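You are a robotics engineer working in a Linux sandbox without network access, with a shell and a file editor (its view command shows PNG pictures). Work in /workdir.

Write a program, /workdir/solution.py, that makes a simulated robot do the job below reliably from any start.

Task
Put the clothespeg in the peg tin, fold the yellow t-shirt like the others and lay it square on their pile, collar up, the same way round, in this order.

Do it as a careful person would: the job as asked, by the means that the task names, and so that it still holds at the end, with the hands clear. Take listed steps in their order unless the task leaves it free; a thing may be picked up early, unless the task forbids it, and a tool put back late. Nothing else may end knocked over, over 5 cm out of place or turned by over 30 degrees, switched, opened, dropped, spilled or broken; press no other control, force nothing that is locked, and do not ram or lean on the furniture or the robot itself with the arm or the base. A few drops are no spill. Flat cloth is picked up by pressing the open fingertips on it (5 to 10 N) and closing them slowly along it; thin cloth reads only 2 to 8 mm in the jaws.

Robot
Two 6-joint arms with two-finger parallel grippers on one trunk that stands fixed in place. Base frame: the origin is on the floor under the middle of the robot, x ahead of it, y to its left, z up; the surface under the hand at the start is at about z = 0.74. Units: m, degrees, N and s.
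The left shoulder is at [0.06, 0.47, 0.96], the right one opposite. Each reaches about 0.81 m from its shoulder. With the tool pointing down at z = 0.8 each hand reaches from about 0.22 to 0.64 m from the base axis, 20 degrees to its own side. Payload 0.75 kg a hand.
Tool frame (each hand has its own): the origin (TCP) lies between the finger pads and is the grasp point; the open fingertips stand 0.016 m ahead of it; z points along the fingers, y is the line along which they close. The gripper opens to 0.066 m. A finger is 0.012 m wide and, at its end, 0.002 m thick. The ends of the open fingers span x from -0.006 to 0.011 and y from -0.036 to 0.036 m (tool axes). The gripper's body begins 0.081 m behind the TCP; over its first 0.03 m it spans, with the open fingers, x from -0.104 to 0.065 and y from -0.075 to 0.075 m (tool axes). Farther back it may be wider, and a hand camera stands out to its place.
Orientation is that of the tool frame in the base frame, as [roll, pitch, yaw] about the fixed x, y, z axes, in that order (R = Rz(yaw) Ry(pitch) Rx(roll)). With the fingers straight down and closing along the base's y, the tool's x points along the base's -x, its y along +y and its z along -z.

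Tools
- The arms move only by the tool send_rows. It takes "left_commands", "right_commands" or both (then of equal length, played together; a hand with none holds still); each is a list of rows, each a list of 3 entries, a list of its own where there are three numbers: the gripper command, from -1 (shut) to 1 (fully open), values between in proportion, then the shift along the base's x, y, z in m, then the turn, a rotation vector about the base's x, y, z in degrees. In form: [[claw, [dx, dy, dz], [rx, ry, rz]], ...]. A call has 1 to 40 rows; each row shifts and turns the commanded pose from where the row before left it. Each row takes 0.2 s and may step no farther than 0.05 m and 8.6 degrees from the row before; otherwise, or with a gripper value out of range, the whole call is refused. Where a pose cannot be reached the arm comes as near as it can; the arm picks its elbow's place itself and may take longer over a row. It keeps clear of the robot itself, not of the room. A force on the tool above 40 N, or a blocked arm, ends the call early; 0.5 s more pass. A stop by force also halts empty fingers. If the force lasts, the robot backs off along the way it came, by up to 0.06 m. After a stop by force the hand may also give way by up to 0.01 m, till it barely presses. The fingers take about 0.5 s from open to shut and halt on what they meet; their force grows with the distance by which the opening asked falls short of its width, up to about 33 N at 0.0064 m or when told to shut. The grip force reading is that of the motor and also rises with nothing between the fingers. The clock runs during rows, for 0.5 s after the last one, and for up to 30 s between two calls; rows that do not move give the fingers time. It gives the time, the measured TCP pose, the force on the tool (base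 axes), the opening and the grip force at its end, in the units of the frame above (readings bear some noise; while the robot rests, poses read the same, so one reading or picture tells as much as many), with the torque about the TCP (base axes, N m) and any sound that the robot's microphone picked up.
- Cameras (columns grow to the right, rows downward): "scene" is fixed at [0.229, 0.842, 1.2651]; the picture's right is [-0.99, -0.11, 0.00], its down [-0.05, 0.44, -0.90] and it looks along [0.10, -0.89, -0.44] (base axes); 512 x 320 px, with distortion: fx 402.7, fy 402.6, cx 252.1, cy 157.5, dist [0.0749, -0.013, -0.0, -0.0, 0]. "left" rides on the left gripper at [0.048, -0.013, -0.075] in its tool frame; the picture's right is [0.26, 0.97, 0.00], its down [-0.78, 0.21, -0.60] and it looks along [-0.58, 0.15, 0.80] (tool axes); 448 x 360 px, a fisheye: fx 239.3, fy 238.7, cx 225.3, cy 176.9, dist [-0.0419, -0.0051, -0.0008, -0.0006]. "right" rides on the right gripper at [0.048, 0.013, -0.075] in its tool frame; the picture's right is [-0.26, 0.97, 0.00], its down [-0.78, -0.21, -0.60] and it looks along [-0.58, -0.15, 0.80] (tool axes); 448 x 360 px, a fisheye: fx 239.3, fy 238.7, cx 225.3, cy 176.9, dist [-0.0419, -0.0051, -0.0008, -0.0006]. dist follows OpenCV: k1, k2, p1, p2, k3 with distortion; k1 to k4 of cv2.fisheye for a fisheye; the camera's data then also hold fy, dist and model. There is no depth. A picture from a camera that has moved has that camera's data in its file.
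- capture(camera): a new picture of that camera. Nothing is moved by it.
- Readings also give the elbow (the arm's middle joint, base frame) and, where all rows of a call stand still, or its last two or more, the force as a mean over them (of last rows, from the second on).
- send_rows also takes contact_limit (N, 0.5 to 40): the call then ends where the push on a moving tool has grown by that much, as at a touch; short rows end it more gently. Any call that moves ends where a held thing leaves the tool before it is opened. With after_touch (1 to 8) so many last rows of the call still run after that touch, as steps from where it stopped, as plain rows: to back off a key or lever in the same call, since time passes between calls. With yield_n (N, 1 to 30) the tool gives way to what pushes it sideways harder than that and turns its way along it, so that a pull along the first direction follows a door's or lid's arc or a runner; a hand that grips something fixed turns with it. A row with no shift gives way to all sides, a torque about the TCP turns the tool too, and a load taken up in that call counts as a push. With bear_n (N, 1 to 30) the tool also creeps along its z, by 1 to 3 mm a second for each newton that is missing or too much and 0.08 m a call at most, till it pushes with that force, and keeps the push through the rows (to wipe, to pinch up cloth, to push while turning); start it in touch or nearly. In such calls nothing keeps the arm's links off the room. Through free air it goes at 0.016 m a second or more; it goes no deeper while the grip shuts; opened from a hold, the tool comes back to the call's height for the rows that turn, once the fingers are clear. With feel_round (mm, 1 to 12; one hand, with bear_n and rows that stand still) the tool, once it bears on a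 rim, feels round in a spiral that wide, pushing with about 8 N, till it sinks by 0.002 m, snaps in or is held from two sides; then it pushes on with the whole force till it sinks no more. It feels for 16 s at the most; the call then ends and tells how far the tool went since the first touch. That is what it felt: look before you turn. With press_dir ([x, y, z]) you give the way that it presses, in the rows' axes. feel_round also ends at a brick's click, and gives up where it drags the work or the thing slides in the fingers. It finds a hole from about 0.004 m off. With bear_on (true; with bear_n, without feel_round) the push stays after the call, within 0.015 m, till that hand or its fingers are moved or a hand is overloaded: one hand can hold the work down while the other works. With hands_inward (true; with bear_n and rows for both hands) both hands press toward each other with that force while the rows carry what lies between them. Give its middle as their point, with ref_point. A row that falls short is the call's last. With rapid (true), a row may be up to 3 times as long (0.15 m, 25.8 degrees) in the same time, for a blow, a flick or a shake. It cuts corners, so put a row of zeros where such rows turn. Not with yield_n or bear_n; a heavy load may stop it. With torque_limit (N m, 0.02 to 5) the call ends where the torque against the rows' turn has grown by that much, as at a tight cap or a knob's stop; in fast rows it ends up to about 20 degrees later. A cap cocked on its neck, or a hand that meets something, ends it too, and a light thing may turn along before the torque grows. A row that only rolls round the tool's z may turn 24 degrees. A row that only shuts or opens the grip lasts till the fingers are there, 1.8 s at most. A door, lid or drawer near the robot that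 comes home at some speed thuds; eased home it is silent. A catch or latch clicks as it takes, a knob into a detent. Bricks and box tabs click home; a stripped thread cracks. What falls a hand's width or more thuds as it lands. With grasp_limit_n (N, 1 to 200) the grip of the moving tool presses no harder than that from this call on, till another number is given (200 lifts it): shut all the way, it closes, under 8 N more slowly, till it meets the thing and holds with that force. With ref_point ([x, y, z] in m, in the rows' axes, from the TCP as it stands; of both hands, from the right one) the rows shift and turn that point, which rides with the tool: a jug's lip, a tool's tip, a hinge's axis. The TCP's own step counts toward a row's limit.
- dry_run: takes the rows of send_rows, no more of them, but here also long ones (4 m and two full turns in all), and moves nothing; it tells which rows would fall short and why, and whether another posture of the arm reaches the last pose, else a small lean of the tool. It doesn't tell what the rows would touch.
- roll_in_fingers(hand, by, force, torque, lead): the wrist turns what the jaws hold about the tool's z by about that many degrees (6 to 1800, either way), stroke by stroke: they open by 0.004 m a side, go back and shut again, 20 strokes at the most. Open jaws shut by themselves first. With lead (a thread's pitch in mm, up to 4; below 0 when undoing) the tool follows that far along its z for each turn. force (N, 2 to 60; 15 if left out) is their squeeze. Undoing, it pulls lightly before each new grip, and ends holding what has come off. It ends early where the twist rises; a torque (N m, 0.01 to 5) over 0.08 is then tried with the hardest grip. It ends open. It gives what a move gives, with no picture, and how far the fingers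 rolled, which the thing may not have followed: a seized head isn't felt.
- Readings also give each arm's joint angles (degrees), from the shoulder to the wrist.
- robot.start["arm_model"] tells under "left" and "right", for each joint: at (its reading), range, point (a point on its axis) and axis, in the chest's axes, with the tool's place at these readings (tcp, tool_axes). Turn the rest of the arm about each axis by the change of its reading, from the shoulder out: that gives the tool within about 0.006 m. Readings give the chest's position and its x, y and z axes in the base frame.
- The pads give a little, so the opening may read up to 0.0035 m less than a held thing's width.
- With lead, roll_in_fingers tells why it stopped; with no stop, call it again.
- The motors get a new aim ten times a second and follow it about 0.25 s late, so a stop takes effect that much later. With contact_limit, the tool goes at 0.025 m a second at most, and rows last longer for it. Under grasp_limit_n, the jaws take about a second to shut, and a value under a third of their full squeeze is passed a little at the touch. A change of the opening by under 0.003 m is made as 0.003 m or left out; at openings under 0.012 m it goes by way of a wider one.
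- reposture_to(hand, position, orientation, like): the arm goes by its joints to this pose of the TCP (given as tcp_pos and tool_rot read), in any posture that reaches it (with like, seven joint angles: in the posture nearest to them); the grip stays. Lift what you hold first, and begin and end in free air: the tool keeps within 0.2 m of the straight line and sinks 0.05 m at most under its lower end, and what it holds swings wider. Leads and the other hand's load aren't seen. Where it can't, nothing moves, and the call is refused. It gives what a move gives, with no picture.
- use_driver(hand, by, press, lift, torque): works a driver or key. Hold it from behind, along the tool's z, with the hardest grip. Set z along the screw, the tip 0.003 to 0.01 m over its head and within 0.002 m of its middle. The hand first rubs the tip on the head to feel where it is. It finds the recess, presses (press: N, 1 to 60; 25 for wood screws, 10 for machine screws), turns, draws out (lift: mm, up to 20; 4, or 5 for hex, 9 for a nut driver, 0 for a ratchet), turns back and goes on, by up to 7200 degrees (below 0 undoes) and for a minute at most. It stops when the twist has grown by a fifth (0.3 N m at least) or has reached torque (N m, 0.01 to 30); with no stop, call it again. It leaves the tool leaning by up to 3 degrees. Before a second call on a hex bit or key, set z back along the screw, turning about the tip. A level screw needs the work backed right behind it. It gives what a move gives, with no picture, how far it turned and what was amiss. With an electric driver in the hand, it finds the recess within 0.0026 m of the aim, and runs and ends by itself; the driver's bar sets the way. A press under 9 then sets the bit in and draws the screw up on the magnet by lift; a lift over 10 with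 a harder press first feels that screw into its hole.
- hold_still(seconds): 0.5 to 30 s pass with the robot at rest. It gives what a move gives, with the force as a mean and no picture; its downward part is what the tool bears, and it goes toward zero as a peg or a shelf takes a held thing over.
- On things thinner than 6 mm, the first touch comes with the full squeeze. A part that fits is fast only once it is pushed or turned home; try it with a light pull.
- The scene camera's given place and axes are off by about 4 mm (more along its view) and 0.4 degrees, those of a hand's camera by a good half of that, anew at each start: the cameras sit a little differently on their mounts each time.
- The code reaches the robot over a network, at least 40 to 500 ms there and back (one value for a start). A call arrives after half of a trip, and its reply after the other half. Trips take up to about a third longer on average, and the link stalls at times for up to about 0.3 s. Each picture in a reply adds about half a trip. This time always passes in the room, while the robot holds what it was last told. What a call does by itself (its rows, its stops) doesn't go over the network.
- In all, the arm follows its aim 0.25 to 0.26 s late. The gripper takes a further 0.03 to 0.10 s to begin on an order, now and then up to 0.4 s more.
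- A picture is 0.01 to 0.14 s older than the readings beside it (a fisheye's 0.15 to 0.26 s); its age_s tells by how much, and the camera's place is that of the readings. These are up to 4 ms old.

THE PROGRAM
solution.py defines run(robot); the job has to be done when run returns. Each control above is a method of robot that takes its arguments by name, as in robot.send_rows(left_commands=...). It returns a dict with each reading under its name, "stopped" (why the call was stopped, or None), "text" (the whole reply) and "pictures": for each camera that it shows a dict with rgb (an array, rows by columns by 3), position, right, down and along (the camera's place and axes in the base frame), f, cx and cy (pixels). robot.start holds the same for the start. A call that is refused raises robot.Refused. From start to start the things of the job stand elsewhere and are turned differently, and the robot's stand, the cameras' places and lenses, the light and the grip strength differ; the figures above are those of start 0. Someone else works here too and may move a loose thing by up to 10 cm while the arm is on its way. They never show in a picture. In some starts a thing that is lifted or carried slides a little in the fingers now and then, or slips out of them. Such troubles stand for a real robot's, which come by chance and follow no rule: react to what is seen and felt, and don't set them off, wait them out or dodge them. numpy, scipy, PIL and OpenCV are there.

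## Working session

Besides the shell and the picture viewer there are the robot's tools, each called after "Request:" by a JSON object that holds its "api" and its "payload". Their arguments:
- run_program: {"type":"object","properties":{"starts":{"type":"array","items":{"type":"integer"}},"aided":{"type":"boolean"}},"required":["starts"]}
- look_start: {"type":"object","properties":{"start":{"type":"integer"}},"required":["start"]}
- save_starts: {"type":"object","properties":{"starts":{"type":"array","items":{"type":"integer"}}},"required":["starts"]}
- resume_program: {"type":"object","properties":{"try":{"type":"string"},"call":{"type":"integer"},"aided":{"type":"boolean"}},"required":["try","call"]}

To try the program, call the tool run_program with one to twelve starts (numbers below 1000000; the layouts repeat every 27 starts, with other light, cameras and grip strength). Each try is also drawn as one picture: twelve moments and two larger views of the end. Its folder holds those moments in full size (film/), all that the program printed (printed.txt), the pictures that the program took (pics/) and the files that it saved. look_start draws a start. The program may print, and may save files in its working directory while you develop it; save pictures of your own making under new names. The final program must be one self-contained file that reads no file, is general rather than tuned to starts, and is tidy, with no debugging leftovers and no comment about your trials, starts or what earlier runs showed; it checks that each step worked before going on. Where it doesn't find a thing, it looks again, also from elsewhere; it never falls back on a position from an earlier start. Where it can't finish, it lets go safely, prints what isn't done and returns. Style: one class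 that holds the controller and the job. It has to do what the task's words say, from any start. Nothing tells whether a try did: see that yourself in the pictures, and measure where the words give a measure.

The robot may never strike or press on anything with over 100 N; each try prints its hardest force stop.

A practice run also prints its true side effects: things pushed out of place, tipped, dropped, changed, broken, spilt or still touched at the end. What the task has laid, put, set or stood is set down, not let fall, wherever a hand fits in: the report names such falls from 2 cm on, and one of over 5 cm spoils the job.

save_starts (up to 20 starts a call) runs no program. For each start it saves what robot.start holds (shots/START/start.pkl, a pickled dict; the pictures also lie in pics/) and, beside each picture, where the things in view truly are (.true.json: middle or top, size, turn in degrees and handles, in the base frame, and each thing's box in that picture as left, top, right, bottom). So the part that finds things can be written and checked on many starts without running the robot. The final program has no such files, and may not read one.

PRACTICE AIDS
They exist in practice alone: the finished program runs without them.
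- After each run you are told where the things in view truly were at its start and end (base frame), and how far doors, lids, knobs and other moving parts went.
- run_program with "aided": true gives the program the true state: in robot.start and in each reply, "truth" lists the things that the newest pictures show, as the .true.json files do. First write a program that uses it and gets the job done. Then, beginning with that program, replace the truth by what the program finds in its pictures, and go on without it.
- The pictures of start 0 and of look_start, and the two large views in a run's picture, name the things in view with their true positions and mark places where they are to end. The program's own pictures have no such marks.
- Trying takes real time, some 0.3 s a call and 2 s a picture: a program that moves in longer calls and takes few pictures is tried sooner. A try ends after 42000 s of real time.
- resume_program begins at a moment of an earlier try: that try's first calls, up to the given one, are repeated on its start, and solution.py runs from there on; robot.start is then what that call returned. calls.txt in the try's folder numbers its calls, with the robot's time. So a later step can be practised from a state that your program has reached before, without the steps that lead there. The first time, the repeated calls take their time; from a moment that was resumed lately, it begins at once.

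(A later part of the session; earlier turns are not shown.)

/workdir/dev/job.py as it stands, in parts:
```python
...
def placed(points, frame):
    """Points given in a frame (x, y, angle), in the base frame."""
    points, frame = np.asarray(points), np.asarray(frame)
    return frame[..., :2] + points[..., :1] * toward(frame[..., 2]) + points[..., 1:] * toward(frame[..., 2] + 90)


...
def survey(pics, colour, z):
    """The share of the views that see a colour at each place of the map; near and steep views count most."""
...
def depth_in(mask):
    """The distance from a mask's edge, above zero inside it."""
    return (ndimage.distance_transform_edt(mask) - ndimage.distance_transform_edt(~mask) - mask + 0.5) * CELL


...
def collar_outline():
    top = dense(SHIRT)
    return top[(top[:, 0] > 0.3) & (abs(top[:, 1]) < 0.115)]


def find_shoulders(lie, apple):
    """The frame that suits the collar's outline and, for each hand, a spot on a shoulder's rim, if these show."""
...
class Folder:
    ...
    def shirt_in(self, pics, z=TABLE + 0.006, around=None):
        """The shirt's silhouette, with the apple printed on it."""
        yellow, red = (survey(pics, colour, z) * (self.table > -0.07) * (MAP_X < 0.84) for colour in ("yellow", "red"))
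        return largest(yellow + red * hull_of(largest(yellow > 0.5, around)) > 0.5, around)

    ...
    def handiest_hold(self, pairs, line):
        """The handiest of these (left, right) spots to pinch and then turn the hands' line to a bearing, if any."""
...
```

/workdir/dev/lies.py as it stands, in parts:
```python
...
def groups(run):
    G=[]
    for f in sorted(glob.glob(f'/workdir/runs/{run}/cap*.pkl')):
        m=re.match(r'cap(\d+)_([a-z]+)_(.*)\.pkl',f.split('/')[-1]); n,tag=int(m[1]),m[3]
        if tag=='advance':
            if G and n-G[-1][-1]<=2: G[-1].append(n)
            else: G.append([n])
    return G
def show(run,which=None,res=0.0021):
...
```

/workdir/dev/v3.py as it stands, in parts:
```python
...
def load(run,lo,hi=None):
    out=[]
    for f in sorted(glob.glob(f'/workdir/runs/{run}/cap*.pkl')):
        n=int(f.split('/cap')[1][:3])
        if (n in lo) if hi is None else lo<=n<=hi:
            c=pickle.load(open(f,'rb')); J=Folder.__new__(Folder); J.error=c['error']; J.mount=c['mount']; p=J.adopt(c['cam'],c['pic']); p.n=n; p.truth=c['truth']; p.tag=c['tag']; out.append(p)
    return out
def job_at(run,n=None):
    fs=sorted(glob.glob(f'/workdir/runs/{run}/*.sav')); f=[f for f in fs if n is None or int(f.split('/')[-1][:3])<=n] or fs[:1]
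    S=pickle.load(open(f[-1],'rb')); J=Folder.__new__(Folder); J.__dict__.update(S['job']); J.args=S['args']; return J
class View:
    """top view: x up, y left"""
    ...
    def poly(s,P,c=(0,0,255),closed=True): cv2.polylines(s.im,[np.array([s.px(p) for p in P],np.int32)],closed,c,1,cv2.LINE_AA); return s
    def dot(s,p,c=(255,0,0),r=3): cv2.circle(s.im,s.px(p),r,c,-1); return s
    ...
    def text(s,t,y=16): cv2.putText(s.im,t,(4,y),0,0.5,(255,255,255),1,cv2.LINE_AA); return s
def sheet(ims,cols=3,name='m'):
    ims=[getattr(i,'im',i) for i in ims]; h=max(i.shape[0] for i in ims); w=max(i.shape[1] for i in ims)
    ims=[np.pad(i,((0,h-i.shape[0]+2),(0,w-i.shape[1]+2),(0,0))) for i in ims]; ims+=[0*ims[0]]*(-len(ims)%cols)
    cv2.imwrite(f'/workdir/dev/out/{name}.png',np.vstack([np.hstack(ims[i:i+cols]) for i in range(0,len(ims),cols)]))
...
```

Request:
{"api": "run_program", "payload": {"starts": [245,246,251,252,253,254,260,263,265,267,268,269], "aided": true}}

```text
start 245: the program ran to its end; ended at 476 s after 284 calls; force stops 0; side effects: wash tee is still touched; picture: runs/031_start245/film.png
truly, at the start (base frame, m): clothespeg middle [0.415, 0.252, 0.748], turned -47.0 degrees; yellow t-shirt middle [0.418, 0.508, 0.777], its own corners (two of the hem, then the upper outer ends) [[0.404, 0.486, 0.745], [0.407, 0.538, 0.746], [0.374, 0.588, 0.745], [0.472, 0.466, 0.745]], the middle of its top edge [0.411, 0.533, 0.813], 18% lying open; folded green t-shirt middle [0.38, -0.284, 0.771], turned -75.0 degrees; washing tray middle [0.413, 0.515, 0.76], turned -85.0 degrees; folded blue t-shirt middle [0.393, -0.283, 0.75], turned -77.0 degrees
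truly, at the end (base frame, m): yellow t-shirt middle [0.459, 0.143, 0.78], its own corners (two of the hem, then the upper outer ends) [[0.406, 0.203, 0.762], [0.461, 0.313, 0.893], [0.412, 0.094, 0.742], [0.477, -0.004, 0.761]], the middle of its top edge [0.41, -0.009, 0.763], 26% lying open; folded green t-shirt middle [0.38, -0.284, 0.771], turned -75.0 degrees; folded blue t-shirt middle [0.393, -0.283, 0.75], turned -77.0 degrees; peg tin middle [0.643, -0.21, 0.762], turned -59.0 degrees; washing tray middle [0.41, 0.683, 0.76], turned -90.0 degrees
stopped time limit

start 246: the program ran to its end; ended at 476 s after 268 calls; force stops 0; side effects: wash tee is still touched; picture: runs/031_start246/film.png
truly, at the start (base frame, m): clothespeg middle [0.438, 0.059, 0.748], turned 22.0 degrees; wash tin top [0.711, -0.341, 0.744], turned -73.0 degrees; yellow t-shirt middle [0.555, 0.271, 0.777], its own corners (two of the hem, then the upper outer ends) [[0.538, 0.251, 0.745], [0.549, 0.302, 0.746], [0.524, 0.356, 0.745], [0.603, 0.222, 0.745]], the middle of its top edge [0.552, 0.297, 0.813], 18% lying open
truly, at the end (base frame, m): clothespeg middle [0.718, -0.335, 0.752], turned -71.0 degrees; wash tin top [0.703, -0.343, 0.744], turned -71.0 degrees; yellow t-shirt middle [0.501, 0.028, 0.747], its own corners (two of the hem, then the upper outer ends) [[0.696, 0.178, 0.742], [0.731, -0.118, 0.746], [0.428, -0.185, 0.747], [0.391, 0.26, 0.748]], the middle of its top edge [0.314, 0.025, 0.765], 89% lying open; folded green t-shirt middle [0.466, -0.482, 0.771], turned -87.0 degrees; washing tray middle [0.547, 0.48, 0.76], turned -90.0 degrees; folded blue t-shirt middle [0.478, -0.488, 0.75], turned -90.0 degrees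; peg tin middle [0.703, -0.343, 0.762], turned -71.0 degrees
stopped time limit

start 251: the program ran to its end; ended at 532 s after 260 calls; force stops 1, the hardest at 40 N; side effects: wash tee is still touched; picture: runs/031_start251/film.png
truly, at the start (base frame, m): clothespeg middle [0.511, 0.195, 0.748], turned -59.0 degrees; yellow t-shirt middle [0.579, 0.42, 0.777], its own corners (two of the hem, then the upper outer ends) [[0.57, 0.396, 0.745], [0.563, 0.448, 0.746], [0.522, 0.49, 0.745], [0.641, 0.389, 0.745]], the middle of its top edge [0.568, 0.444, 0.813], 18% lying open; washing tray middle [0.573, 0.426, 0.76], turned -74.0 degrees; folded green t-shirt middle [0.512, -0.324, 0.771], turned -91.0 degrees; folded blue t-shirt middle [0.523, -0.333, 0.75], turned -94.0 degrees
truly, at the end (base frame, m): clothespeg middle [0.766, -0.295, 0.752], turned -63.0 degrees; wash tin top [0.737, -0.305, 0.744], turned -64.0 degrees; yellow t-shirt middle [0.573, 0.082, 0.753], its own corners (two of the hem, then the upper outer ends) [[0.642, -0.206, 0.77], [0.485, 0.052, 0.756], [0.652, 0.338, 0.774], [0.423, -0.027, 0.743]], the middle of its top edge [0.473, 0.214, 0.742], 59% lying open; peg tin middle [0.737, -0.305, 0.762], turned -64.0 degrees; folded green t-shirt middle [0.512, -0.324, 0.771], turned -91.0 degrees; folded blue t-shirt middle [0.523, -0.333, 0.75], turned -94.0 degrees; washing tray middle [0.574, 0.629, 0.76], turned -90.0 degrees; twine spool middle [1.0, 0.6, 0.776], turned -90.0 degrees
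Shirt: stopped in row 3 (right hand): the force on the tool passed its limit at 40 N (the readings are from after the stop); the commanded pose is now the measured one
stopped time limit

start 252: the program ran to its end; ended at 443 s after 274 calls; force stops 0; side effects: wash tee is still touched; picture: runs/031_start252/film.png
truly, at the start (base frame, m): clothespeg middle [0.319, -0.022, 0.748], turned -15.0 degrees; yellow t-shirt middle [0.435, 0.243, 0.777], its own corners (two of the hem, then the upper outer ends) [[0.428, 0.218, 0.745], [0.416, 0.269, 0.746], [0.37, 0.307, 0.745], [0.499, 0.22, 0.745]], the middle of its top edge [0.421, 0.266, 0.813], 18% lying open; folded green t-shirt middle [0.411, -0.455, 0.771], turned -86.0 degrees; washing tray middle [0.428, 0.248, 0.76], turned -67.0 degrees; folded blue t-shirt middle [0.425, -0.46, 0.75], turned -89.0 degrees
truly, at the end (base frame, m): clothespeg middle [0.638, -0.469, 0.752], turned 70.0 degrees; wash tin top [0.643, -0.466, 0.744], turned -110.0 degrees; yellow t-shirt middle [0.442, 0.125, 0.765], its own corners (two of the hem, then the upper outer ends) [[0.474, 0.095, 0.743], [0.418, 0.124, 0.748], [0.4, 0.145, 0.741], [0.524, 0.125, 0.741]], the middle of its top edge [0.425, 0.064, 0.753], 20% lying open; folded green t-shirt middle [0.411, -0.455, 0.771], turned -86.0 degrees; folded blue t-shirt middle [0.425, -0.46, 0.75], turned -89.0 degrees; washing tray middle [0.418, 0.48, 0.76], turned -90.0 degrees; peg tin middle [0.643, -0.466, 0.762], turned -110.0 degrees
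Shirt: the cloth is out of reach
stopped time limit

start 253: the program ran to its end; ended at 372 s after 204 calls; force stops 0; side effects: none; picture: runs/031_start253/film.png
truly, at the start (base frame, m): clothespeg middle [0.457, 0.04, 0.748], turned -100.0 degrees; wash tin top [0.733, -0.38, 0.744], turned -68.0 degrees; yellow t-shirt middle [0.439, 0.326, 0.777], its own corners (two of the hem, then the upper outer ends) [[0.422, 0.307, 0.745], [0.434, 0.358, 0.746], [0.409, 0.412, 0.745], [0.486, 0.276, 0.745]], the middle of its top edge [0.437, 0.352, 0.813], 18% lying open; folded green t-shirt middle [0.478, -0.308, 0.771], turned -58.0 degrees; folded blue t-shirt middle [0.49, -0.312, 0.75], turned -61.0 degrees; washing tray middle [0.435, 0.334, 0.76], turned -94.0 degrees
truly, at the end (base frame, m): clothespeg middle [0.749, -0.374, 0.752], turned -65.0 degrees; wash tin top [0.726, -0.382, 0.744], turned -67.0 degrees; yellow t-shirt middle [0.45, 0.116, 0.748], its own corners (two of the hem, then the upper outer ends) [[0.319, 0.221, 0.742], [0.622, 0.191, 0.746], [0.637, 0.1, 0.756], [0.282, 0.143, 0.744]], the middle of its top edge [0.446, 0.227, 0.745], 50% lying open; folded green t-shirt middle [0.478, -0.308, 0.771], turned -58.0 degrees; folded blue t-shirt middle [0.49, -0.312, 0.75], turned -61.0 degrees; washing tray middle [0.433, 0.532, 0.76], turned -91.0 degrees
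stopped

start 254: the program ran to its end; ended at 501 s after 298 calls; force stops 1, the hardest at 54 N; side effects: wash tee is still touched; picture: runs/031_start254/film.png
truly, at the start (base frame, m): clothespeg middle [0.442, 0.042, 0.748], turned 144.0 degrees; yellow t-shirt middle [0.547, 0.285, 0.777], its own corners (two of the hem, then the upper outer ends) [[0.536, 0.262, 0.745], [0.534, 0.315, 0.746], [0.496, 0.361, 0.745], [0.606, 0.25, 0.745]], the middle of its top edge [0.539, 0.31, 0.813], 18% lying open; washing tray middle [0.542, 0.292, 0.76], turned -79.0 degrees
truly, at the end (base frame, m): yellow t-shirt middle [0.718, -0.012, 0.965], its own corners (two of the hem, then the upper outer ends) [[0.807, -0.141, 0.765], [0.729, 0.078, 0.741], [0.745, 0.169, 1.011], [0.694, -0.126, 1.021]], the middle of its top edge [0.667, 0.013, 1.084], 17% lying open
Shirt: stopped in row 4 (left hand): the force on the tool passed its limit at 54 N (the readings are from after the stop); the commanded pose is now the measured one
stopped time limit

start 260: the program ran to its end; ended at 533 s after 274 calls; force stops 0; side effects: wash tee is still touched; picture: runs/031_start260/film.png
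truly, at the start (base frame, m): clothespeg middle [0.49, 0.195, 0.748], turned 61.0 degrees; yellow t-shirt middle [0.441, 0.429, 0.777], its own corners (two of the hem, then the upper outer ends) [[0.428, 0.407, 0.745], [0.431, 0.459, 0.746], [0.397, 0.508, 0.745], [0.497, 0.388, 0.745]], the middle of its top edge [0.435, 0.454, 0.813], 18% lying open; washing tray middle [0.436, 0.436, 0.76], turned -84.0 degrees; folded green t-shirt middle [0.411, -0.273, 0.771], turned -91.0 degrees; folded blue t-shirt middle [0.421, -0.284, 0.75], turned -94.0 degrees
truly, at the end (base frame, m): clothespeg middle [0.651, -0.361, 0.752], turned 115.0 degrees; wash tin top [0.648, -0.359, 0.744], turned -65.0 degrees; yellow t-shirt middle [0.471, -0.008, 0.777], its own corners (two of the hem, then the upper outer ends) [[0.409, -0.027, 0.743], [0.501, 0.126, 0.742], [0.389, 0.142, 0.757], [0.458, -0.207, 0.878]], the middle of its top edge [0.461, 0.01, 0.788], 30% lying open; folded green t-shirt middle [0.411, -0.273, 0.771], turned -91.0 degrees; folded blue t-shirt middle [0.421, -0.284, 0.75], turned -94.0 degrees; peg tin middle [0.648, -0.359, 0.762], turned -65.0 degrees
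Peg: the grasp missed the peg
stopped time limit

start 263: the program ran to its end; ended at 505 s after 267 calls; force stops 0; side effects: none; picture: runs/031_start263/film.png
truly, at the start (base frame, m): clothespeg middle [0.395, 0.168, 0.748], turned 6.0 degrees; wash tin top [0.7, -0.209, 0.744], turned -56.0 degrees; yellow t-shirt middle [0.483, 0.423, 0.777], its own corners (two of the hem, then the upper outer ends) [[0.463, 0.407, 0.745], [0.483, 0.455, 0.746], [0.469, 0.513, 0.745], [0.521, 0.366, 0.745]], the middle of its top edge [0.486, 0.449, 0.813], 18% lying open; folded green t-shirt middle [0.439, -0.242, 0.771], turned -85.0 degrees; folded blue t-shirt middle [0.453, -0.246, 0.75], turned -88.0 degrees; washing tray middle [0.481, 0.431, 0.76], turned -104.0 degrees
truly, at the end (base frame, m): clothespeg middle [0.709, -0.201, 0.752], turned -53.0 degrees; wash tin top [0.699, -0.212, 0.744], turned -60.0 degrees; yellow t-shirt middle [0.451, 0.107, 0.748], its own corners (two of the hem, then the upper outer ends) [[0.293, 0.211, 0.742], [0.586, 0.187, 0.741], [0.639, 0.089, 0.783], [0.24, 0.121, 0.715]], the middle of its top edge [0.456, 0.208, 0.745], 49% lying open; folded green t-shirt middle [0.426, -0.247, 0.771], turned -83.0 degrees; folded blue t-shirt middle [0.443, -0.248, 0.75], turned -86.0 degrees; peg tin middle [0.699, -0.212, 0.762], turned -60.0 degrees
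stopped

start 265: the program ran to its end; ended at 474 s after 286 calls; force stops 0; side effects: wash tee is still touched; picture: runs/031_start265/film.png
truly, at the start (base frame, m): clothespeg middle [0.49, 0.171, 0.748], turned -165.0 degrees; wash tin top [0.668, -0.352, 0.744], turned -121.0 degrees; yellow t-shirt middle [0.449, 0.358, 0.777], its own corners (two of the hem, then the upper outer ends) [[0.431, 0.34, 0.745], [0.445, 0.39, 0.746], [0.423, 0.446, 0.745], [0.494, 0.306, 0.745]], the middle of its top edge [0.448, 0.385, 0.813], 18% lying open; folded green t-shirt middle [0.412, -0.233, 0.771], turned -88.0 degrees; folded blue t-shirt middle [0.424, -0.239, 0.75], turned -90.0 degrees; washing tray middle [0.446, 0.367, 0.76], turned -97.0 degrees
truly, at the end (base frame, m): clothespeg middle [0.669, -0.35, 0.752], turned -124.0 degrees; wash tin top [0.665, -0.351, 0.744], turned -121.0 degrees; yellow t-shirt middle [0.422, -0.021, 0.996], its own corners (two of the hem, then the upper outer ends) [[0.418, 0.023, 1.24], [0.372, 0.028, 0.993], [0.391, 0.04, 0.769], [0.388, -0.09, 0.953]], the middle of its top edge [0.417, 0.011, 0.846], 10% lying open; folded green t-shirt middle [0.395, -0.24, 0.771], turned -86.0 degrees; folded blue t-shirt middle [0.423, -0.24, 0.75], turned -90.0 degrees; peg tin middle [0.665, -0.351, 0.762], turned -121.0 degrees
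stopped time limit

start 267: the program ran to its end; ended at 543 s after 315 calls; force stops 0; side effects: wash tee is still touched; picture: runs/031_start267/film.png
truly, at the start (base frame, m): clothespeg middle [0.345, -0.035, 0.748], turned -44.0 degrees; yellow t-shirt middle [0.416, 0.194, 0.777], its own corners (two of the hem, then the upper outer ends) [[0.403, 0.172, 0.745], [0.406, 0.224, 0.746], [0.372, 0.274, 0.745], [0.472, 0.153, 0.745]], the middle of its top edge [0.41, 0.22, 0.813], 18% lying open; washing tray middle [0.412, 0.201, 0.76], turned -84.0 degrees
truly, at the end (base frame, m): clothespeg middle [0.697, -0.434, 0.752], turned 125.0 degrees; wash tin top [0.693, -0.44, 0.744], turned -55.0 degrees; yellow t-shirt middle [0.426, 0.078, 1.003], its own corners (two of the hem, then the upper outer ends) [[0.432, 0.217, 0.788], [0.438, -0.077, 0.823], [0.407, -0.159, 1.073], [0.423, 0.339, 1.083]], the middle of its top edge [0.415, 0.085, 1.013], 13% lying open; washing tray middle [0.407, 0.383, 0.76], turned -91.0 degrees
Peg: stopped in row 5 (right hand): the held thing left the tool; the commanded pose is now the measured one
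Peg: stopped in row 5 (right hand): the held thing left the tool; the commanded pose is now the measured one
stopped time limit

start 268: the program ran to its end; ended at 507 s after 301 calls; force stops 0; side effects: wash tee is still touched; picture: runs/031_start268/film.png
truly, at the start (base frame, m): clothespeg middle [0.408, 0.181, 0.748], turned -153.0 degrees; wash tin top [0.689, -0.369, 0.744], turned -90.0 degrees; yellow t-shirt middle [0.408, 0.372, 0.777], its own corners (two of the hem, then the upper outer ends) [[0.39, 0.354, 0.745], [0.404, 0.404, 0.746], [0.383, 0.46, 0.745], [0.453, 0.32, 0.745]], the middle of its top edge [0.407, 0.398, 0.813], 18% lying open; folded green t-shirt middle [0.457, -0.338, 0.771], turned -63.0 degrees; washing tray middle [0.405, 0.38, 0.76], turned -97.0 degrees; folded blue t-shirt middle [0.469, -0.344, 0.75], turned -65.0 degrees
truly, at the end (base frame, m): clothespeg middle [0.695, -0.366, 0.752], turned -90.0 degrees; wash tin top [0.686, -0.369, 0.744], turned -90.0 degrees; yellow t-shirt middle [0.524, 0.014, 0.751], its own corners (two of the hem, then the upper outer ends) [[0.469, 0.039, 0.741], [0.6, 0.263, 0.755], [0.32, 0.136, 0.747], [0.603, -0.24, 0.763]], the middle of its top edge [0.408, -0.105, 0.742], 67% lying open; peg tin middle [0.686, -0.369, 0.762], turned -90.0 degrees; folded blue t-shirt middle [0.469, -0.344, 0.75], turned -65.0 degrees; folded green t-shirt middle [0.457, -0.338, 0.771], turned -63.0 degrees; washing tray middle [0.406, 0.579, 0.76], turned -91.0 degrees; twine spool middle [0.85, 0.55, 0.776], turned -90.0 degrees; clay pot middle [0.84, -0.57, 0.782], turned -90.0 degrees
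Shirt: a pinch came up empty
stopped time limit

start 269: the program ran to its end; ended at 389 s after 228 calls; force stops 0; side effects: none; picture: runs/031_start269/film.png
truly, at the start (base frame, m): clothespeg middle [0.301, 0.051, 0.748], turned 139.0 degrees; wash tin top [0.607, -0.356, 0.744], turned -82.0 degrees; yellow t-shirt middle [0.432, 0.302, 0.777], its own corners (two of the hem, then the upper outer ends) [[0.419, 0.281, 0.745], [0.423, 0.333, 0.746], [0.391, 0.384, 0.745], [0.486, 0.26, 0.745]], the middle of its top edge [0.427, 0.328, 0.813], 18% lying open; washing tray middle [0.428, 0.31, 0.76], turned -86.0 degrees; folded green t-shirt middle [0.377, -0.443, 0.771], turned -85.0 degrees; folded blue t-shirt middle [0.39, -0.447, 0.75], turned -88.0 degrees
truly, at the end (base frame, m): clothespeg middle [0.608, -0.356, 0.752], turned 95.0 degrees; wash tin top [0.607, -0.356, 0.744], turned -82.0 degrees; yellow t-shirt middle [0.449, 0.109, 0.748], its own corners (two of the hem, then the upper outer ends) [[0.321, 0.213, 0.742], [0.631, 0.175, 0.75], [0.572, 0.095, 0.773], [0.263, 0.143, 0.741]], the middle of its top edge [0.445, 0.225, 0.742], 50% lying open; washing tray middle [0.425, 0.482, 0.76], turned -90.0 degrees; peg tin middle [0.607, -0.356, 0.762], turned -82.0 degrees
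stopped
```

```bash
cd /workdir/dev; cat steps.py; for r in ../runs/031_*; do echo $(basename $r) $(grep -E "^ +> (lay_flat|turn_over|reopen|spread_crosswise|halve|take_off|set_down|finish)|^ +! (lay_flat|turn_over|reopen|spread_crosswise|halve|read_halved)" $r/log.txt | awk '{print ($1=="!"?"!":"") $2}'); done
```

```text
import sys,re
for run in sys.argv[1:]:
    print('==',run); last=''
    for l in open(f'/workdir/runs/{run}/log.txt'):
        m=re.match(r'#(\d+) .*?\[([\d.]+) s',l)
        if m: last='#%s t=%.0f'%(m[1],float(m[2]))
        s=l.strip()
        if re.match(r'> (advance)',s): print(); print(last,end=' ')
        elif re.match(r'> (lift_heap|take_end|open_out|lay_flat|halve|fetch_pile|drape|lay_aside|take_halved|make_room|grasp_peg|verify|spread|regain)',s): print(s.split()[1]+(s.split()[-1][:-1] if s.startswith('> halve') else ''),end=' ')
        elif s.startswith('> push'): print('p',end='')
        elif s.startswith('> trail'): print('t',end=' ')
        elif s.startswith('read_lie'): print('ov'+re.search(r'overlap=([\d.]+)',s)[1][:4],end=' ')
        elif s.startswith('find_shoulders None'): print('noSh',end=' ')
        elif s.startswith('lies_open'): print('open='+s.split()[1][0],end=' ')
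        elif s.startswith('= handiest_hold None'): print('noHold',end=' ')
        elif s.startswith('!'):
            if s.split(' ',2)[2]!=globals().get('e') or last!=globals().get('el'): print('[%s %s %s]'%(last.split()[0],s.split()[1],s.split(' ',2)[2][:42]),end=' ')
            e=s.split(' ',2)[2]; el=last
    print('\nend',last)
031_start245 take_off lay_flat lay_flat reopen lay_flat turn_over reopen lay_flat reopen reopen
031_start246 take_off lay_flat turn_over reopen lay_flat turn_over reopen lay_flat turn_over
031_start251 take_off spread_crosswise !spread_crosswise set_down reopen spread_crosswise lay_flat turn_over reopen reopen spread_crosswise
031_start252 take_off reopen spread_crosswise reopen reopen spread_crosswise reopen lay_flat turn_over reopen !reopen set_down
031_start253 take_off lay_flat turn_over lay_flat turn_over lay_flat halve
031_start254 take_off lay_flat spread_crosswise !spread_crosswise set_down reopen lay_flat lay_flat lay_flat spread_crosswise lay_flat turn_over reopen lay_flat
031_start260 take_off spread_crosswise reopen spread_crosswise lay_flat turn_over reopen reopen
031_start263 take_off spread_crosswise lay_flat turn_over reopen reopen reopen lay_flat halve
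031_start265 take_off lay_flat turn_over lay_flat turn_over reopen reopen reopen spread_crosswise reopen
031_start267 take_off reopen lay_flat turn_over reopen reopen spread_crosswise lay_flat reopen
031_start268 take_off lay_flat turn_over reopen lay_flat reopen spread_crosswise lay_flat spread_crosswise !spread_crosswise set_down reopen lay_flat spread_crosswise
031_start269 take_off lay_flat turn_over spread_crosswise reopen lay_flat turn_over lay_flat halve
```

```bash
cd /workdir/dev; sed -i 's/lift_heap|take_end|open_out|lay_flat|halve/lift_heap|take_end|open_out|lay_flat|turn_over|halve/' steps.py; python3 steps.py 031_start245 031_start246 031_start251 031_start252 031_start253 031_start254 031_start260 031_start263 031_start265 031_start267 031_start268 031_start269 | grep -A1 turn_over | cut -c1-170
cat > turns.py <<'EOF'
from lies import *
ims=[]
for run in sys.argv[1:]:
    log=open(f'/workdir/runs/{run}/log.txt').read().split('\n')
    ends=[int(l.split()[0][1:]) for l in log if l.startswith('#') and 'turn_over [' in l and 'advance.turn_over' in l]
    G=groups(run); w=sorted({g[0] for g in G for e in ends if 0<g[0]-e<4})
    ims+=show(run,w)
sheet(ims,4)
EOF
python3 turns.py 031_start245 031_start246 031_start251 031_start252 031_start253 031_start254 031_start260 031_start263 031_start265 031_start267 031_start268 031_start269
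```

```text
#175 t=291 ov0.93 open=T turn_over 
#191 t=323 ov0.83 noSh noHold take_end open_out t spread 
--
#130 t=230 ov0.90 open=T turn_over 
#146 t=258 ov0.80 noSh noHold take_end open_out t t spread 
--
#194 t=344 ov0.92 turn_over 
#210 t=373 ov0.79 noSh noHold take_end open_out t t spread 
--
#258 t=460 ov0.88 turn_over 
end #268 t=476
--
#176 t=358 ov0.90 open=T turn_over 
#192 t=393 ov0.65 take_end open_out t spread 
--
#239 t=382 ov0.94 turn_over 
#255 t=411 ov0.68 take_end open_out t [#271 pinch the cloth is out of reach] lay_aside 
--
#121 t=213 ov0.93 open=T turn_over 
#137 t=244 ov0.84 noHold lay_flat 
#151 t=275 ov0.92 turn_over 
#167 t=306 ov0.87 open=F lay_flat 
--
#234 t=394 ov0.89 open=T turn_over 
#250 t=422 ov0.70 take_end open_out t t spread 
--
#205 t=393 ov0.93 open=T turn_over 
#221 t=426 ov0.79 noSh noHold take_end open_out t spread 
--
#138 t=259 ov0.90 open=T turn_over 
#154 t=294 ov0.80 noSh noHold take_end open_out t spread 
--
#120 t=201 ov0.89 open=T turn_over 
#136 t=231 ov0.81 noHold lay_flat 
#150 t=258 ov0.92 turn_over 
#166 t=287 ov0.81 open=F noHold noHold take_end open_out t t spread 
--
#183 t=316 ov0.91 turn_over 
#199 t=346 ov0.81 noSh noHold take_end open_out t t spread 
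--
#120 t=203 ov0.93 open=T turn_over 
#136 t=233 ov0.83 noSh noHold take_end open_out t spread 
--
#102 t=176 ov0.91 open=T turn_over 
#118 t=204 ov0.85 noSh spread_crosswise spread 
--
#175 t=298 ov0.93 turn_over 
#191 t=328 ov0.87 open=F lay_flat 
```

View /workdir/dev/out/m.png

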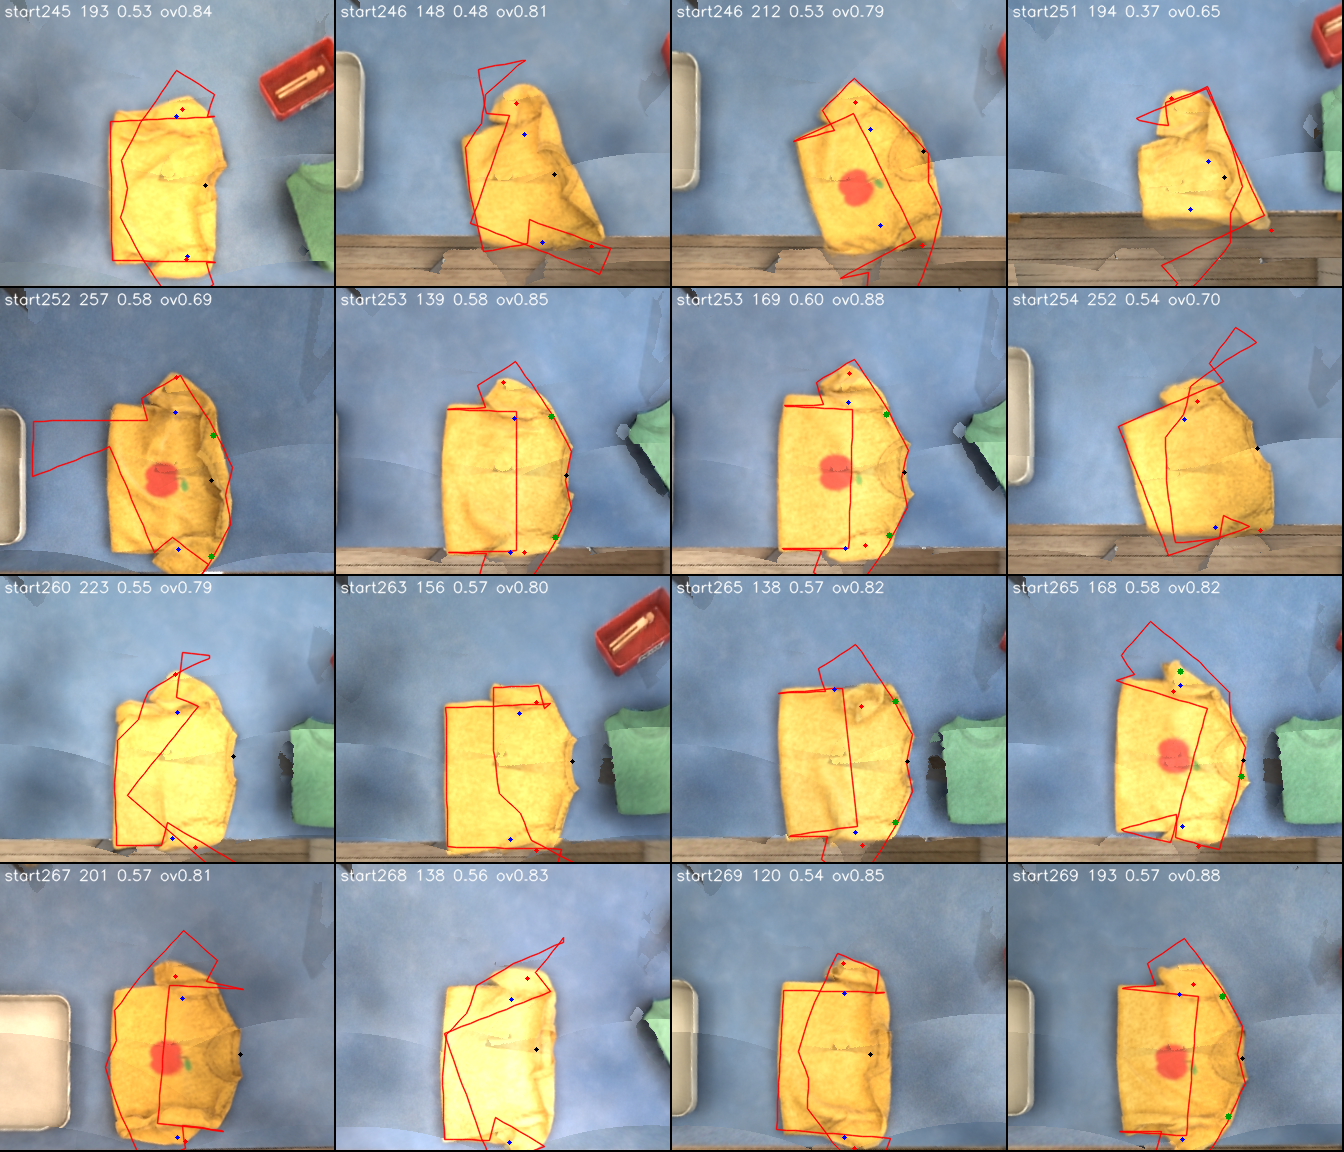

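```bash
cd /workdir/dev; cat ed.py; cat > t_turn2.py <<'EOF'
from lies import *
ims=[]
for run in sys.argv[1:]:
    log=open(f'/workdir/runs/{run}/log.txt').read().split('\n')
    ends=[l for l in log if l.startswith('#') and 'advance.turn_over' in l]
    G=groups(run)
    for g in G:
        e=[l for l in ends if 0<g[0]-int(l.split()[0][1:])<4]
        if not e: continue
        aims=[np.array(eval(x)[:2]) for x in re.findall(r'\| [lr] (\[.*?\])',e[-1])]
        J=job_at(run,g[0]); P=load(run,g); m=J.shirt_in(P); ap=m&(survey(P,'red',TABLE+0.006)>0.5)
        slant = np.interp(J.edge, [0.29, 0.33], [0, 22]); far = [np.clip(J.edge + 0.292, 0.555, 0.595), -0.022, slant - 90]
        fr=np.r_[placed([-0.378,-0.1295],far),far[2]]
        lie=SimpleNamespace(frame=fr,crease=NO_CREASE,depth=depth_in(m))
        sh=find_shoulders(lie,ap)
        dead=placed([[0,-0.259],[0,0]],far)
        V=View(P,z=TABLE+0.006,xr=(0.2,0.72),yr=(-0.22,0.3),res=0.0016)
        V.poly(placed(collar_outline(),fr),(0,0,255),False)
        for s in dead: V.dot(s,(255,0,0),3)
        hold=None
        if sh:
            V.poly(placed(collar_outline(),sh.frame),(0,120,0),False)
            for s in sh.spots: V.dot(s,(0,160,0),3)
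            hold=J.handiest_hold([sh.spots],90)
        h2=J.handiest_hold([dead],90)
        V.text('%s %d E%.2f %s %s'%(run[9:],g[0],J.edge,hold and round(hold.cost,1),h2 and round(h2.cost,1)))
        ims.append(V)
sheet(ims,4)
EOF
python3 t_turn2.py 031_start245 031_start246 031_start251 031_start252 031_start253 031_start254 031_start260 031_start263 031_start265 031_start267 031_start268 031_start269
```

```text
def sub(f,*pairs):
    s=open('/workdir/dev/'+f).read()
    for a,b in zip(pairs[::2],pairs[1::2]):
        assert s.count(a)==1,(s.count(a),a[:80])
        s=s.replace(a,b)
    open('/workdir/dev/'+f,'w').write(s)
def between(f,a,b,new):
    s=open('/workdir/dev/'+f).read(); assert s.count(a)==1,a; i=s.index(a); j=s.index(b,i+1)
    open('/workdir/dev/'+f,'w').write(s[:i]+new+s[j:])
```

View /workdir/dev/out/m.png

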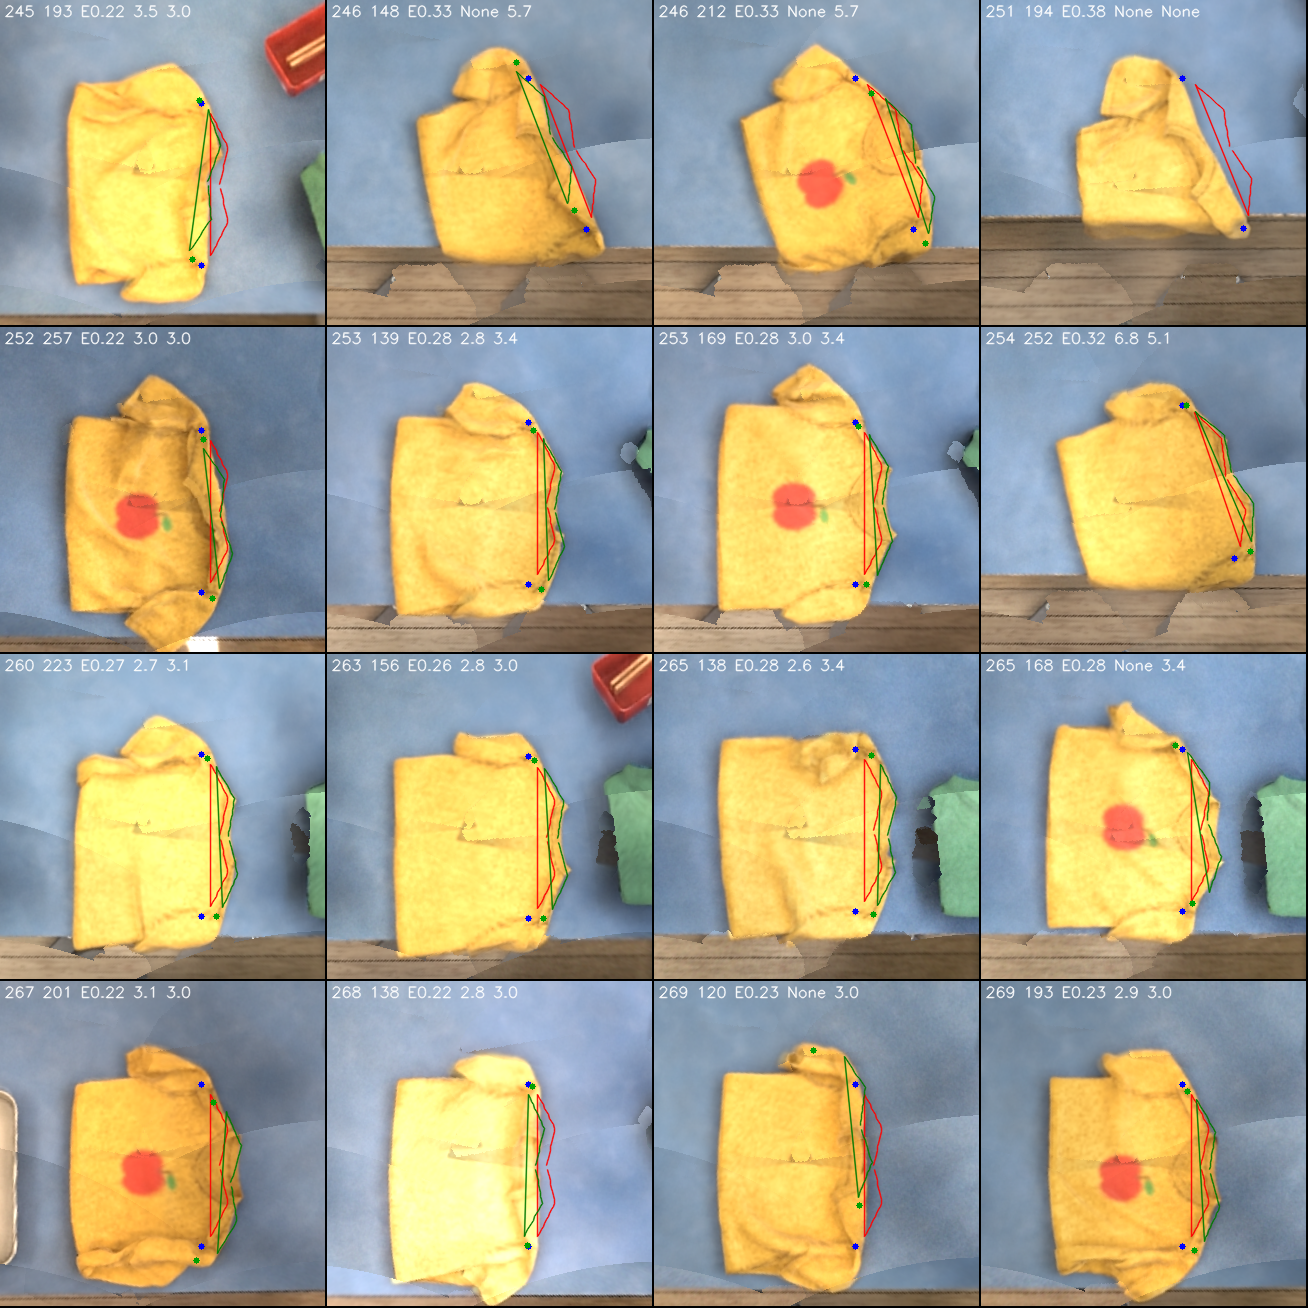

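```bash
cd /workdir/runs; for r in 031_start251 031_start254; do echo == $r; grep -B7 -m1 "passed its limit" $r/log.txt | cut -c1-250; done; for r in 031_start263 031_start265; do echo == $r; python3 - <<EOF
import glob,pickle
last=None
for f in sorted(glob.glob('$r/cap*.pkl')):
    t=pickle.load(open(f,'rb'))['truth']; c=[t.get(k,{}).get('centre') for k in ('folded green t-shirt','folded blue t-shirt')]
    if c!=last: print(f.split('/')[1],c)
    last=c
EOF
done
```

```text
== 031_start251
#110 advance [225.0 s,4 rows,real 5/2342]  | l [0.5,0.26,1.08] e[-1,0,-2] lean 8 F[-4,3,-2] w66.1 | r [0.5,-0.12,1.08] e[0,1,-6] lean 15 F[3,3,2] w66.1
      read_lie <frame=[0.826, -0.052, 128.748] crease=[0.729, 0.755, 177.504] cost=0.004 mask=arr(220, 400) depth=arr(220, 400) overlap=0.867> (cpu 1.0)
      find_shoulders None (cpu 0.0)
  = handiest_hold <cost=5.939 spots={left:[0.604, 0.292] right:[0.667, -0.13]} yaws={left:-81.522 right:98.478} span=0.432> (cpu 0.1)
  > spread_crosswise [<cost=5.939 spots={left:[0.604, 0.292] right:[0.667, -0.13]} yaws={left:-81.522 right:98.478} span=0.432>]
   > pinch [{left:[0.604, 0.292] right:[0.667, -0.13]} {left:-81.522 right:98.478} 0.055]
#114 spread_crosswise.pinch [232.9 s,12 rows,real 15/2367]  | l [0.604,0.292,0.801] e[-4,-3,1] lean 1 F[1,0,1] w54.9 | r [0.661,-0.136,0.798] e[-3,-1,-2] lean 33 F[1,1,2] w54.9
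#115 spread_crosswise.pinch [234.4 s,5 rows,real 16/2383] stopped in row 3 (right hand): the force on the tool passed its limit at 40 N (the readings are from after the stop); the commanded pose is now the measured one | l [0.605,0.296,0.748] e[-7,-4
== 031_start254
#124 advance [203.3 s,4 rows,real 4/2407]  | l [0.5,0.26,1.08] e[-1,-1,0] lean 8 F[-4,1,0] w65.9 | r [0.5,-0.12,1.08] e[1,-1,-1] lean 15 F[-3,-3,-2] w65.7
      read_lie <frame=[0.708, 0.042, 182.528] crease=[0.331, 0.022, 26.41] cost=0.003 mask=arr(220, 400) depth=arr(220, 400) overlap=0.899> (cpu 1.9)
      find_shoulders None (cpu 0.0)
  = handiest_hold <cost=6.695 spots={left:[0.68, 0.159] right:[0.466, -0.154]} yaws={left:-124.294 right:55.706} span=0.384> (cpu 0.1)
  > spread_crosswise [<cost=6.695 spots={left:[0.68, 0.159] right:[0.466, -0.154]} yaws={left:-124.294 right:55.706} span=0.384>]
   > pinch [{left:[0.68, 0.159] right:[0.466, -0.154]} {left:-124.294 right:55.706} 0.055]
#128 spread_crosswise.pinch [210.4 s,14 rows,real 15/2430]  | l [0.672,0.162,0.799] e[-1,4,-1] lean 30 F[0,0,1] w55.0 | r [0.466,-0.154,0.801] e[-4,0,5] lean 1 F[0,1,2] w54.7
#129 spread_crosswise.pinch [211.8 s,5 rows,real 24/2454] stopped in row 4 (left hand): the force on the tool passed its limit at 54 N (the readings are from after the stop); the commanded pose is now the measured one | l [0.67,0.159,0.745] e[2,4,16]
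== 031_start263
cap006_left_take_stock.pkl [[0.439, -0.242, 0.771], [0.453, -0.246, 0.75]]
cap193_left_reopen.open_out.pkl [[0.426, -0.247, 0.771], [0.443, -0.248, 0.75]]
== 031_start265
cap006_left_take_stock.pkl [[0.412, -0.233, 0.771], [0.424, -0.239, 0.75]]
cap276_left_advance.pkl [[0.395, -0.24, 0.771], [0.423, -0.24, 0.75]]
```

```bash
cd /workdir/runs; grep -E "^#115 " 031_start251/log.txt | sed 's/.*measured one//' ; grep -E "^#129 " 031_start254/log.txt | sed 's/.*measured one//'; echo; grep -E "^#(18[0-9]|19[0-3]) |> pinch" 031_start263/log.txt | grep -B1 -A12 -m1 "^#18" | cut -c1-220; echo;  awk '/^#255 /,/^#276 /' 031_start265/log.txt | cut -c1-200
```

```text
    > pinch [{left:[0.499, 0.185]} {left:-120.909} 0.055]
#182 advance [345.0 s,4 rows,real 5/4581]  | l [0.5,0.26,1.08] e[-2,0,-7] lean 8 F[-6,3,-3] w66.0 | r [0.5,-0.12,1.08] e[-1,3,-2] lean 15 F[-8,-5,-3] w66.0
#186 reopen.take_end [350.4 s,5 rows,real 11/4601]  | l [0.34,0.42,1.04] e[2,-4,0] lean 1 F[2,-1,1] w66.0
    > pinch [{right:[0.575, -0.191]} {right:105.407} 0.055]
#187 take_end.pinch [353.6 s,12 rows,real 11/4612]  | r [0.575,-0.191,0.801] e[-4,3,0] lean 1 F[-2,0,1] w54.9
#188 take_end.pinch [356.0 s,5 rows,real 72/4684]  | r [0.577,-0.195,0.749] e[-3,2,6] lean 0 F[0,2,8] w2.5
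#189 take_end.pinch [357.0 s,1 rows,real 33/4717]  | r [0.577,-0.195,0.794] e[-10,-3,-20] lean 3 F[2,1,-1] w2.5
#190 open_out.trail [360.9 s,15 rows,real 96/4813]  | l [0.34,0.42,1.04] e[0,-3,-1] lean 1 F[3,-1,1] w66.0 | r [0.41,0.1,1.27] e[8,9,-24] lean 73 F[5,8,4] w2.5
#191 open_out.trail [364.6 s,14 rows,real 84/4897]  | r [0.46,-0.19,0.9] e[-1,-1,-8] lean 2 F[5,4,0] w2.5
#192 reopen.open_out [367.0 s,8 rows,real 57/4953]  | l [0.405,0.114,1.06] e[0,-1,-5] lean 2 F[-6,5,-4] w66.0
    > pinch [{left:[0.484, 0.166]} {left:-91.082} 0.055]
    > pinch [{right:[0.393, 0.062]} {right:-21.043} 0.055]
    > pinch [{left:[0.477, 0.195]} {left:-111.945} 0.055]
   > pinch [{left:[0.468, 0.232] right:[0.334, 0.016]} {left:-121.720 right:58.280} 0.036]

#255 open_out.spread [429.3 s,12 rows,real 114/6873]  | l [0.605,0.268,0.786] e[-8,-9,-3] lean 1 F[-8,1,1] w3.2 | r [0.605,-0.228,0.786] e[-8,3,-4] lean 0 F[-9,-2,1] w5.0
#256 open_out.spread [432.1 s,3 rows,real 101/6973]  | l [0.605,0.268,0.866] e[-8,1,-20] lean 3 F[0,0,-2] w45.5 | r [0.605,-0.228,0.866] e[-5,-4,-22] lean 0 F[4,1,-2] w45.0
  = advance False (cpu 4.3)
 > advance 
#257 advance [434.5 s,9 rows,real 6/6980]  | l [0.37,0.24,1.105] e[2,-1,-7] lean 2 F[1,0,-3] w66.0 | r [0.37,-0.1,1.105] e[2,0,-2] lean 1 F[-5,-7,-5] w66.0
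#260 advance [436.2 s,4 rows,real 3/6987]  | l [0.5,0.26,1.08] e[-4,-1,-2] lean 8 F[-6,2,-2] w66.0 | r [0.5,-0.12,1.08] e[2,-2,1] lean 15 F[-1,0,1] w66.0
      read_lie <frame=[0.734, 0.167, 236.031] crease=[0.629, 0.165, 183.41] cost=0.002 mask=arr(220, 400) depth=arr(220, 400) overlap=0.914> (cpu 1.0)
      find_shoulders None (cpu 0.0)
  = handiest_hold <cost=0.589 spots={left:[0.615, 0.238] right:[0.55, -0.221]} yaws={left:-98.082 right:81.918} span=0.469> (cpu 0.1)
  > spread_crosswise [<cost=0.589 spots={left:[0.615, 0.238] right:[0.55, -0.221]} yaws={left:-98.082 right:81.918} span=0.469>]
   > pinch [{left:[0.615, 0.238] right:[0.55, -0.221]} {left:-98.082 right:81.918} 0.055]
#264 spread_crosswise.pinch [441.5 s,11 rows,real 11/7004]  | l [0.615,0.241,0.801] e[-4,-4,0] lean 9 F[1,0,2] w55.0 | r [0.55,-0.221,0.801] e[0,-1,2] lean 1 F[2,1,2] w55.0
#265 spread_crosswise.pinch [443.2 s,5 rows,real 47/7051]  | l [0.617,0.245,0.748] e[-7,-3,9] lean 9 F[-11,4,15] w4.0 | r [0.547,-0.222,0.747] e[6,-3,11] lean 0 F[-2,-1,9] w2.0
#266 spread_crosswise.pinch [444.2 s,1 rows,real 37/7088]  | l [0.617,0.245,0.793] e[-12,0,-20] lean 8 F[0,0,-2] w3.5 | r [0.547,-0.222,0.792] e[-4,-8,-17] lean 3 F[3,1,-2] w1.8
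   > spread [0.420]
    > hoist [{left:[0.42, 0.31, 1.08] right:[0.42, -0.11, 1.08]}]
#267 spread.hoist [446.8 s,9 rows,real 66/7154]  | l [0.42,0.31,1.096] e[4,2,-3] lean 2 F[3,-1,-1] w3.5 | r [0.419,-0.111,1.096] e[5,-2,0] lean 4 F[-6,-5,-4] w1.8
    > tauten [{left:[0.42, 0.31, 1.08] right:[0.42, -0.11, 1.08]} 0.520]
#268 spread.tauten [447.7 s,1 rows,real 18/7172]  | l [0.42,0.321,1.096] e[3,-3,-1] lean 1 F[4,-2,2] w3.5 | r [0.419,-0.122,1.096] e[4,3,-4] lean 2 F[4,4,3] w1.8
#269 spread.tauten [448.9 s,1 rows,real 25/7197]  | l [0.42,0.332,1.096] e[2,-4,-2] lean 2 F[4,-2,2] w3.5 | r [0.42,-0.132,1.096] e[6,3,-9] lean 0 F[4,5,2] w1.8
#270 spread.tauten [449.7 s,1 rows,real 14/7211]  | l [0.42,0.343,1.096] e[2,-4,-1] lean 2 F[4,-2,2] w3.5 | r [0.42,-0.143,1.096] e[5,4,-11] lean 2 F[6,6,2] w1.8
#271 spread.tauten [450.7 s,1 rows,real 17/7228]  | l [0.42,0.354,1.096] e[2,-4,-1] lean 2 F[5,-3,2] w3.5 | r [0.42,-0.154,1.096] e[4,4,-11] lean 2 F[8,7,4] w1.8
#272 spread.tauten [451.5 s,1 rows,real 16/7244]  | l [0.42,0.365,1.096] e[1,-6,-2] lean 2 F[4,-4,2] w3.5 | r [0.42,-0.165,1.096] e[3,6,-9] lean 2 F[7,7,3] w1.8
     = tauten 0.532 (cpu 0.3)
#273 spread_crosswise.spread [454.5 s,12 rows,real 69/7313]  | l [0.605,0.286,0.786] e[-9,-7,-2] lean 2 F[-8,1,2] w3.5 | r [0.605,-0.246,0.786] e[-7,6,-6] lean 2 F[-10,-2,1] w1.8
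#274 spread_crosswise.spread [456.4 s,3 rows,real 39/7352]  | l [0.605,0.286,0.866] e[-7,-1,-19] lean 3 F[0,0,-2] w45.2 | r [0.605,-0.246,0.866] e[-5,-4,-24] lean 2 F[0,1,-2] w44.5
  = advance False (cpu 3.0)
 > advance 
#275 advance [458.8 s,9 rows,real 6/7358]  | l [0.37,0.24,1.105] e[2,0,-6] lean 2 F[1,0,-2] w66.0 | r [0.37,-0.1,1.105] e[2,1,-3] lean 2 F[-5,-6,-5] w65.5
#278 advance [460.6 s,4 rows,real 4/7364]  | l [0.5,0.26,1.08] e[-1,-2,-2] lean 8 F[-5,2,-3] w66.0 | r [0.5,-0.12,1.08] e[3,-1,-5] lean 15 F[-4,-3,-2] w65.5
      read_lie <frame=[0.761, 0.197, 234.5] crease=[0.634, -0.247, 180.925] cost=0.002 mask=arr(220, 400) depth=arr(220, 400) overlap=0.935> (cpu 1.2)
      find_shoulders None (cpu 0.0)
  > reopen [arr(220, 400)]
   > take_end [arr(220, 400)]
#282 reopen.take_end [465.4 s,8 rows,real 10/7381]  | r [0.34,-0.42,1.04] e[6,1,0] lean 1 F[3,1,1] w65.5
    > pinch [{left:[0.607, 0.279]} {left:-105.840} 0.055]
#283 take_end.pinch [468.6 s,12 rows,real 8/7389]  | l [0.607,0.279,0.801] e[-4,-1,2] lean 1 F[1,-1,2] w55.0
#284 take_end.pinch [470.2 s,5 rows,real 20/7409]  | l [0.609,0.281,0.747] e[-1,-2,8] lean 0 F[-5,2,6] w3.2
#285 take_end.pinch [471.0 s,1 rows,real 20/7430]  | l [0.609,0.281,0.792] e[-9,1,-17] lean 2 F[7,-3,-2] w3.2
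    = take_end left (cpu 0.1)
   > open_out [left True]
    > trail [left 0.470]
#286 open_out.trail [474.4 s,14 rows,real 79/7509]  | l [0.41,0.02,1.27] e[7,-6,-14] lean 51 F[5,-5,5] w3.0 | r [0.34,-0.42,1.04] e[4,1,-1] lean 1 F[2,1,1] w65.5
```

```bash
cd /workdir/dev; python3 - <<'EOF'
from lies import *
ims=show('031_start263',[182,208])+show('031_start265',[262,276,230])+show('031_start251',[110])+show('031_start254',[124])
sheet(ims,4)
EOF
```

```text
(no output)
```

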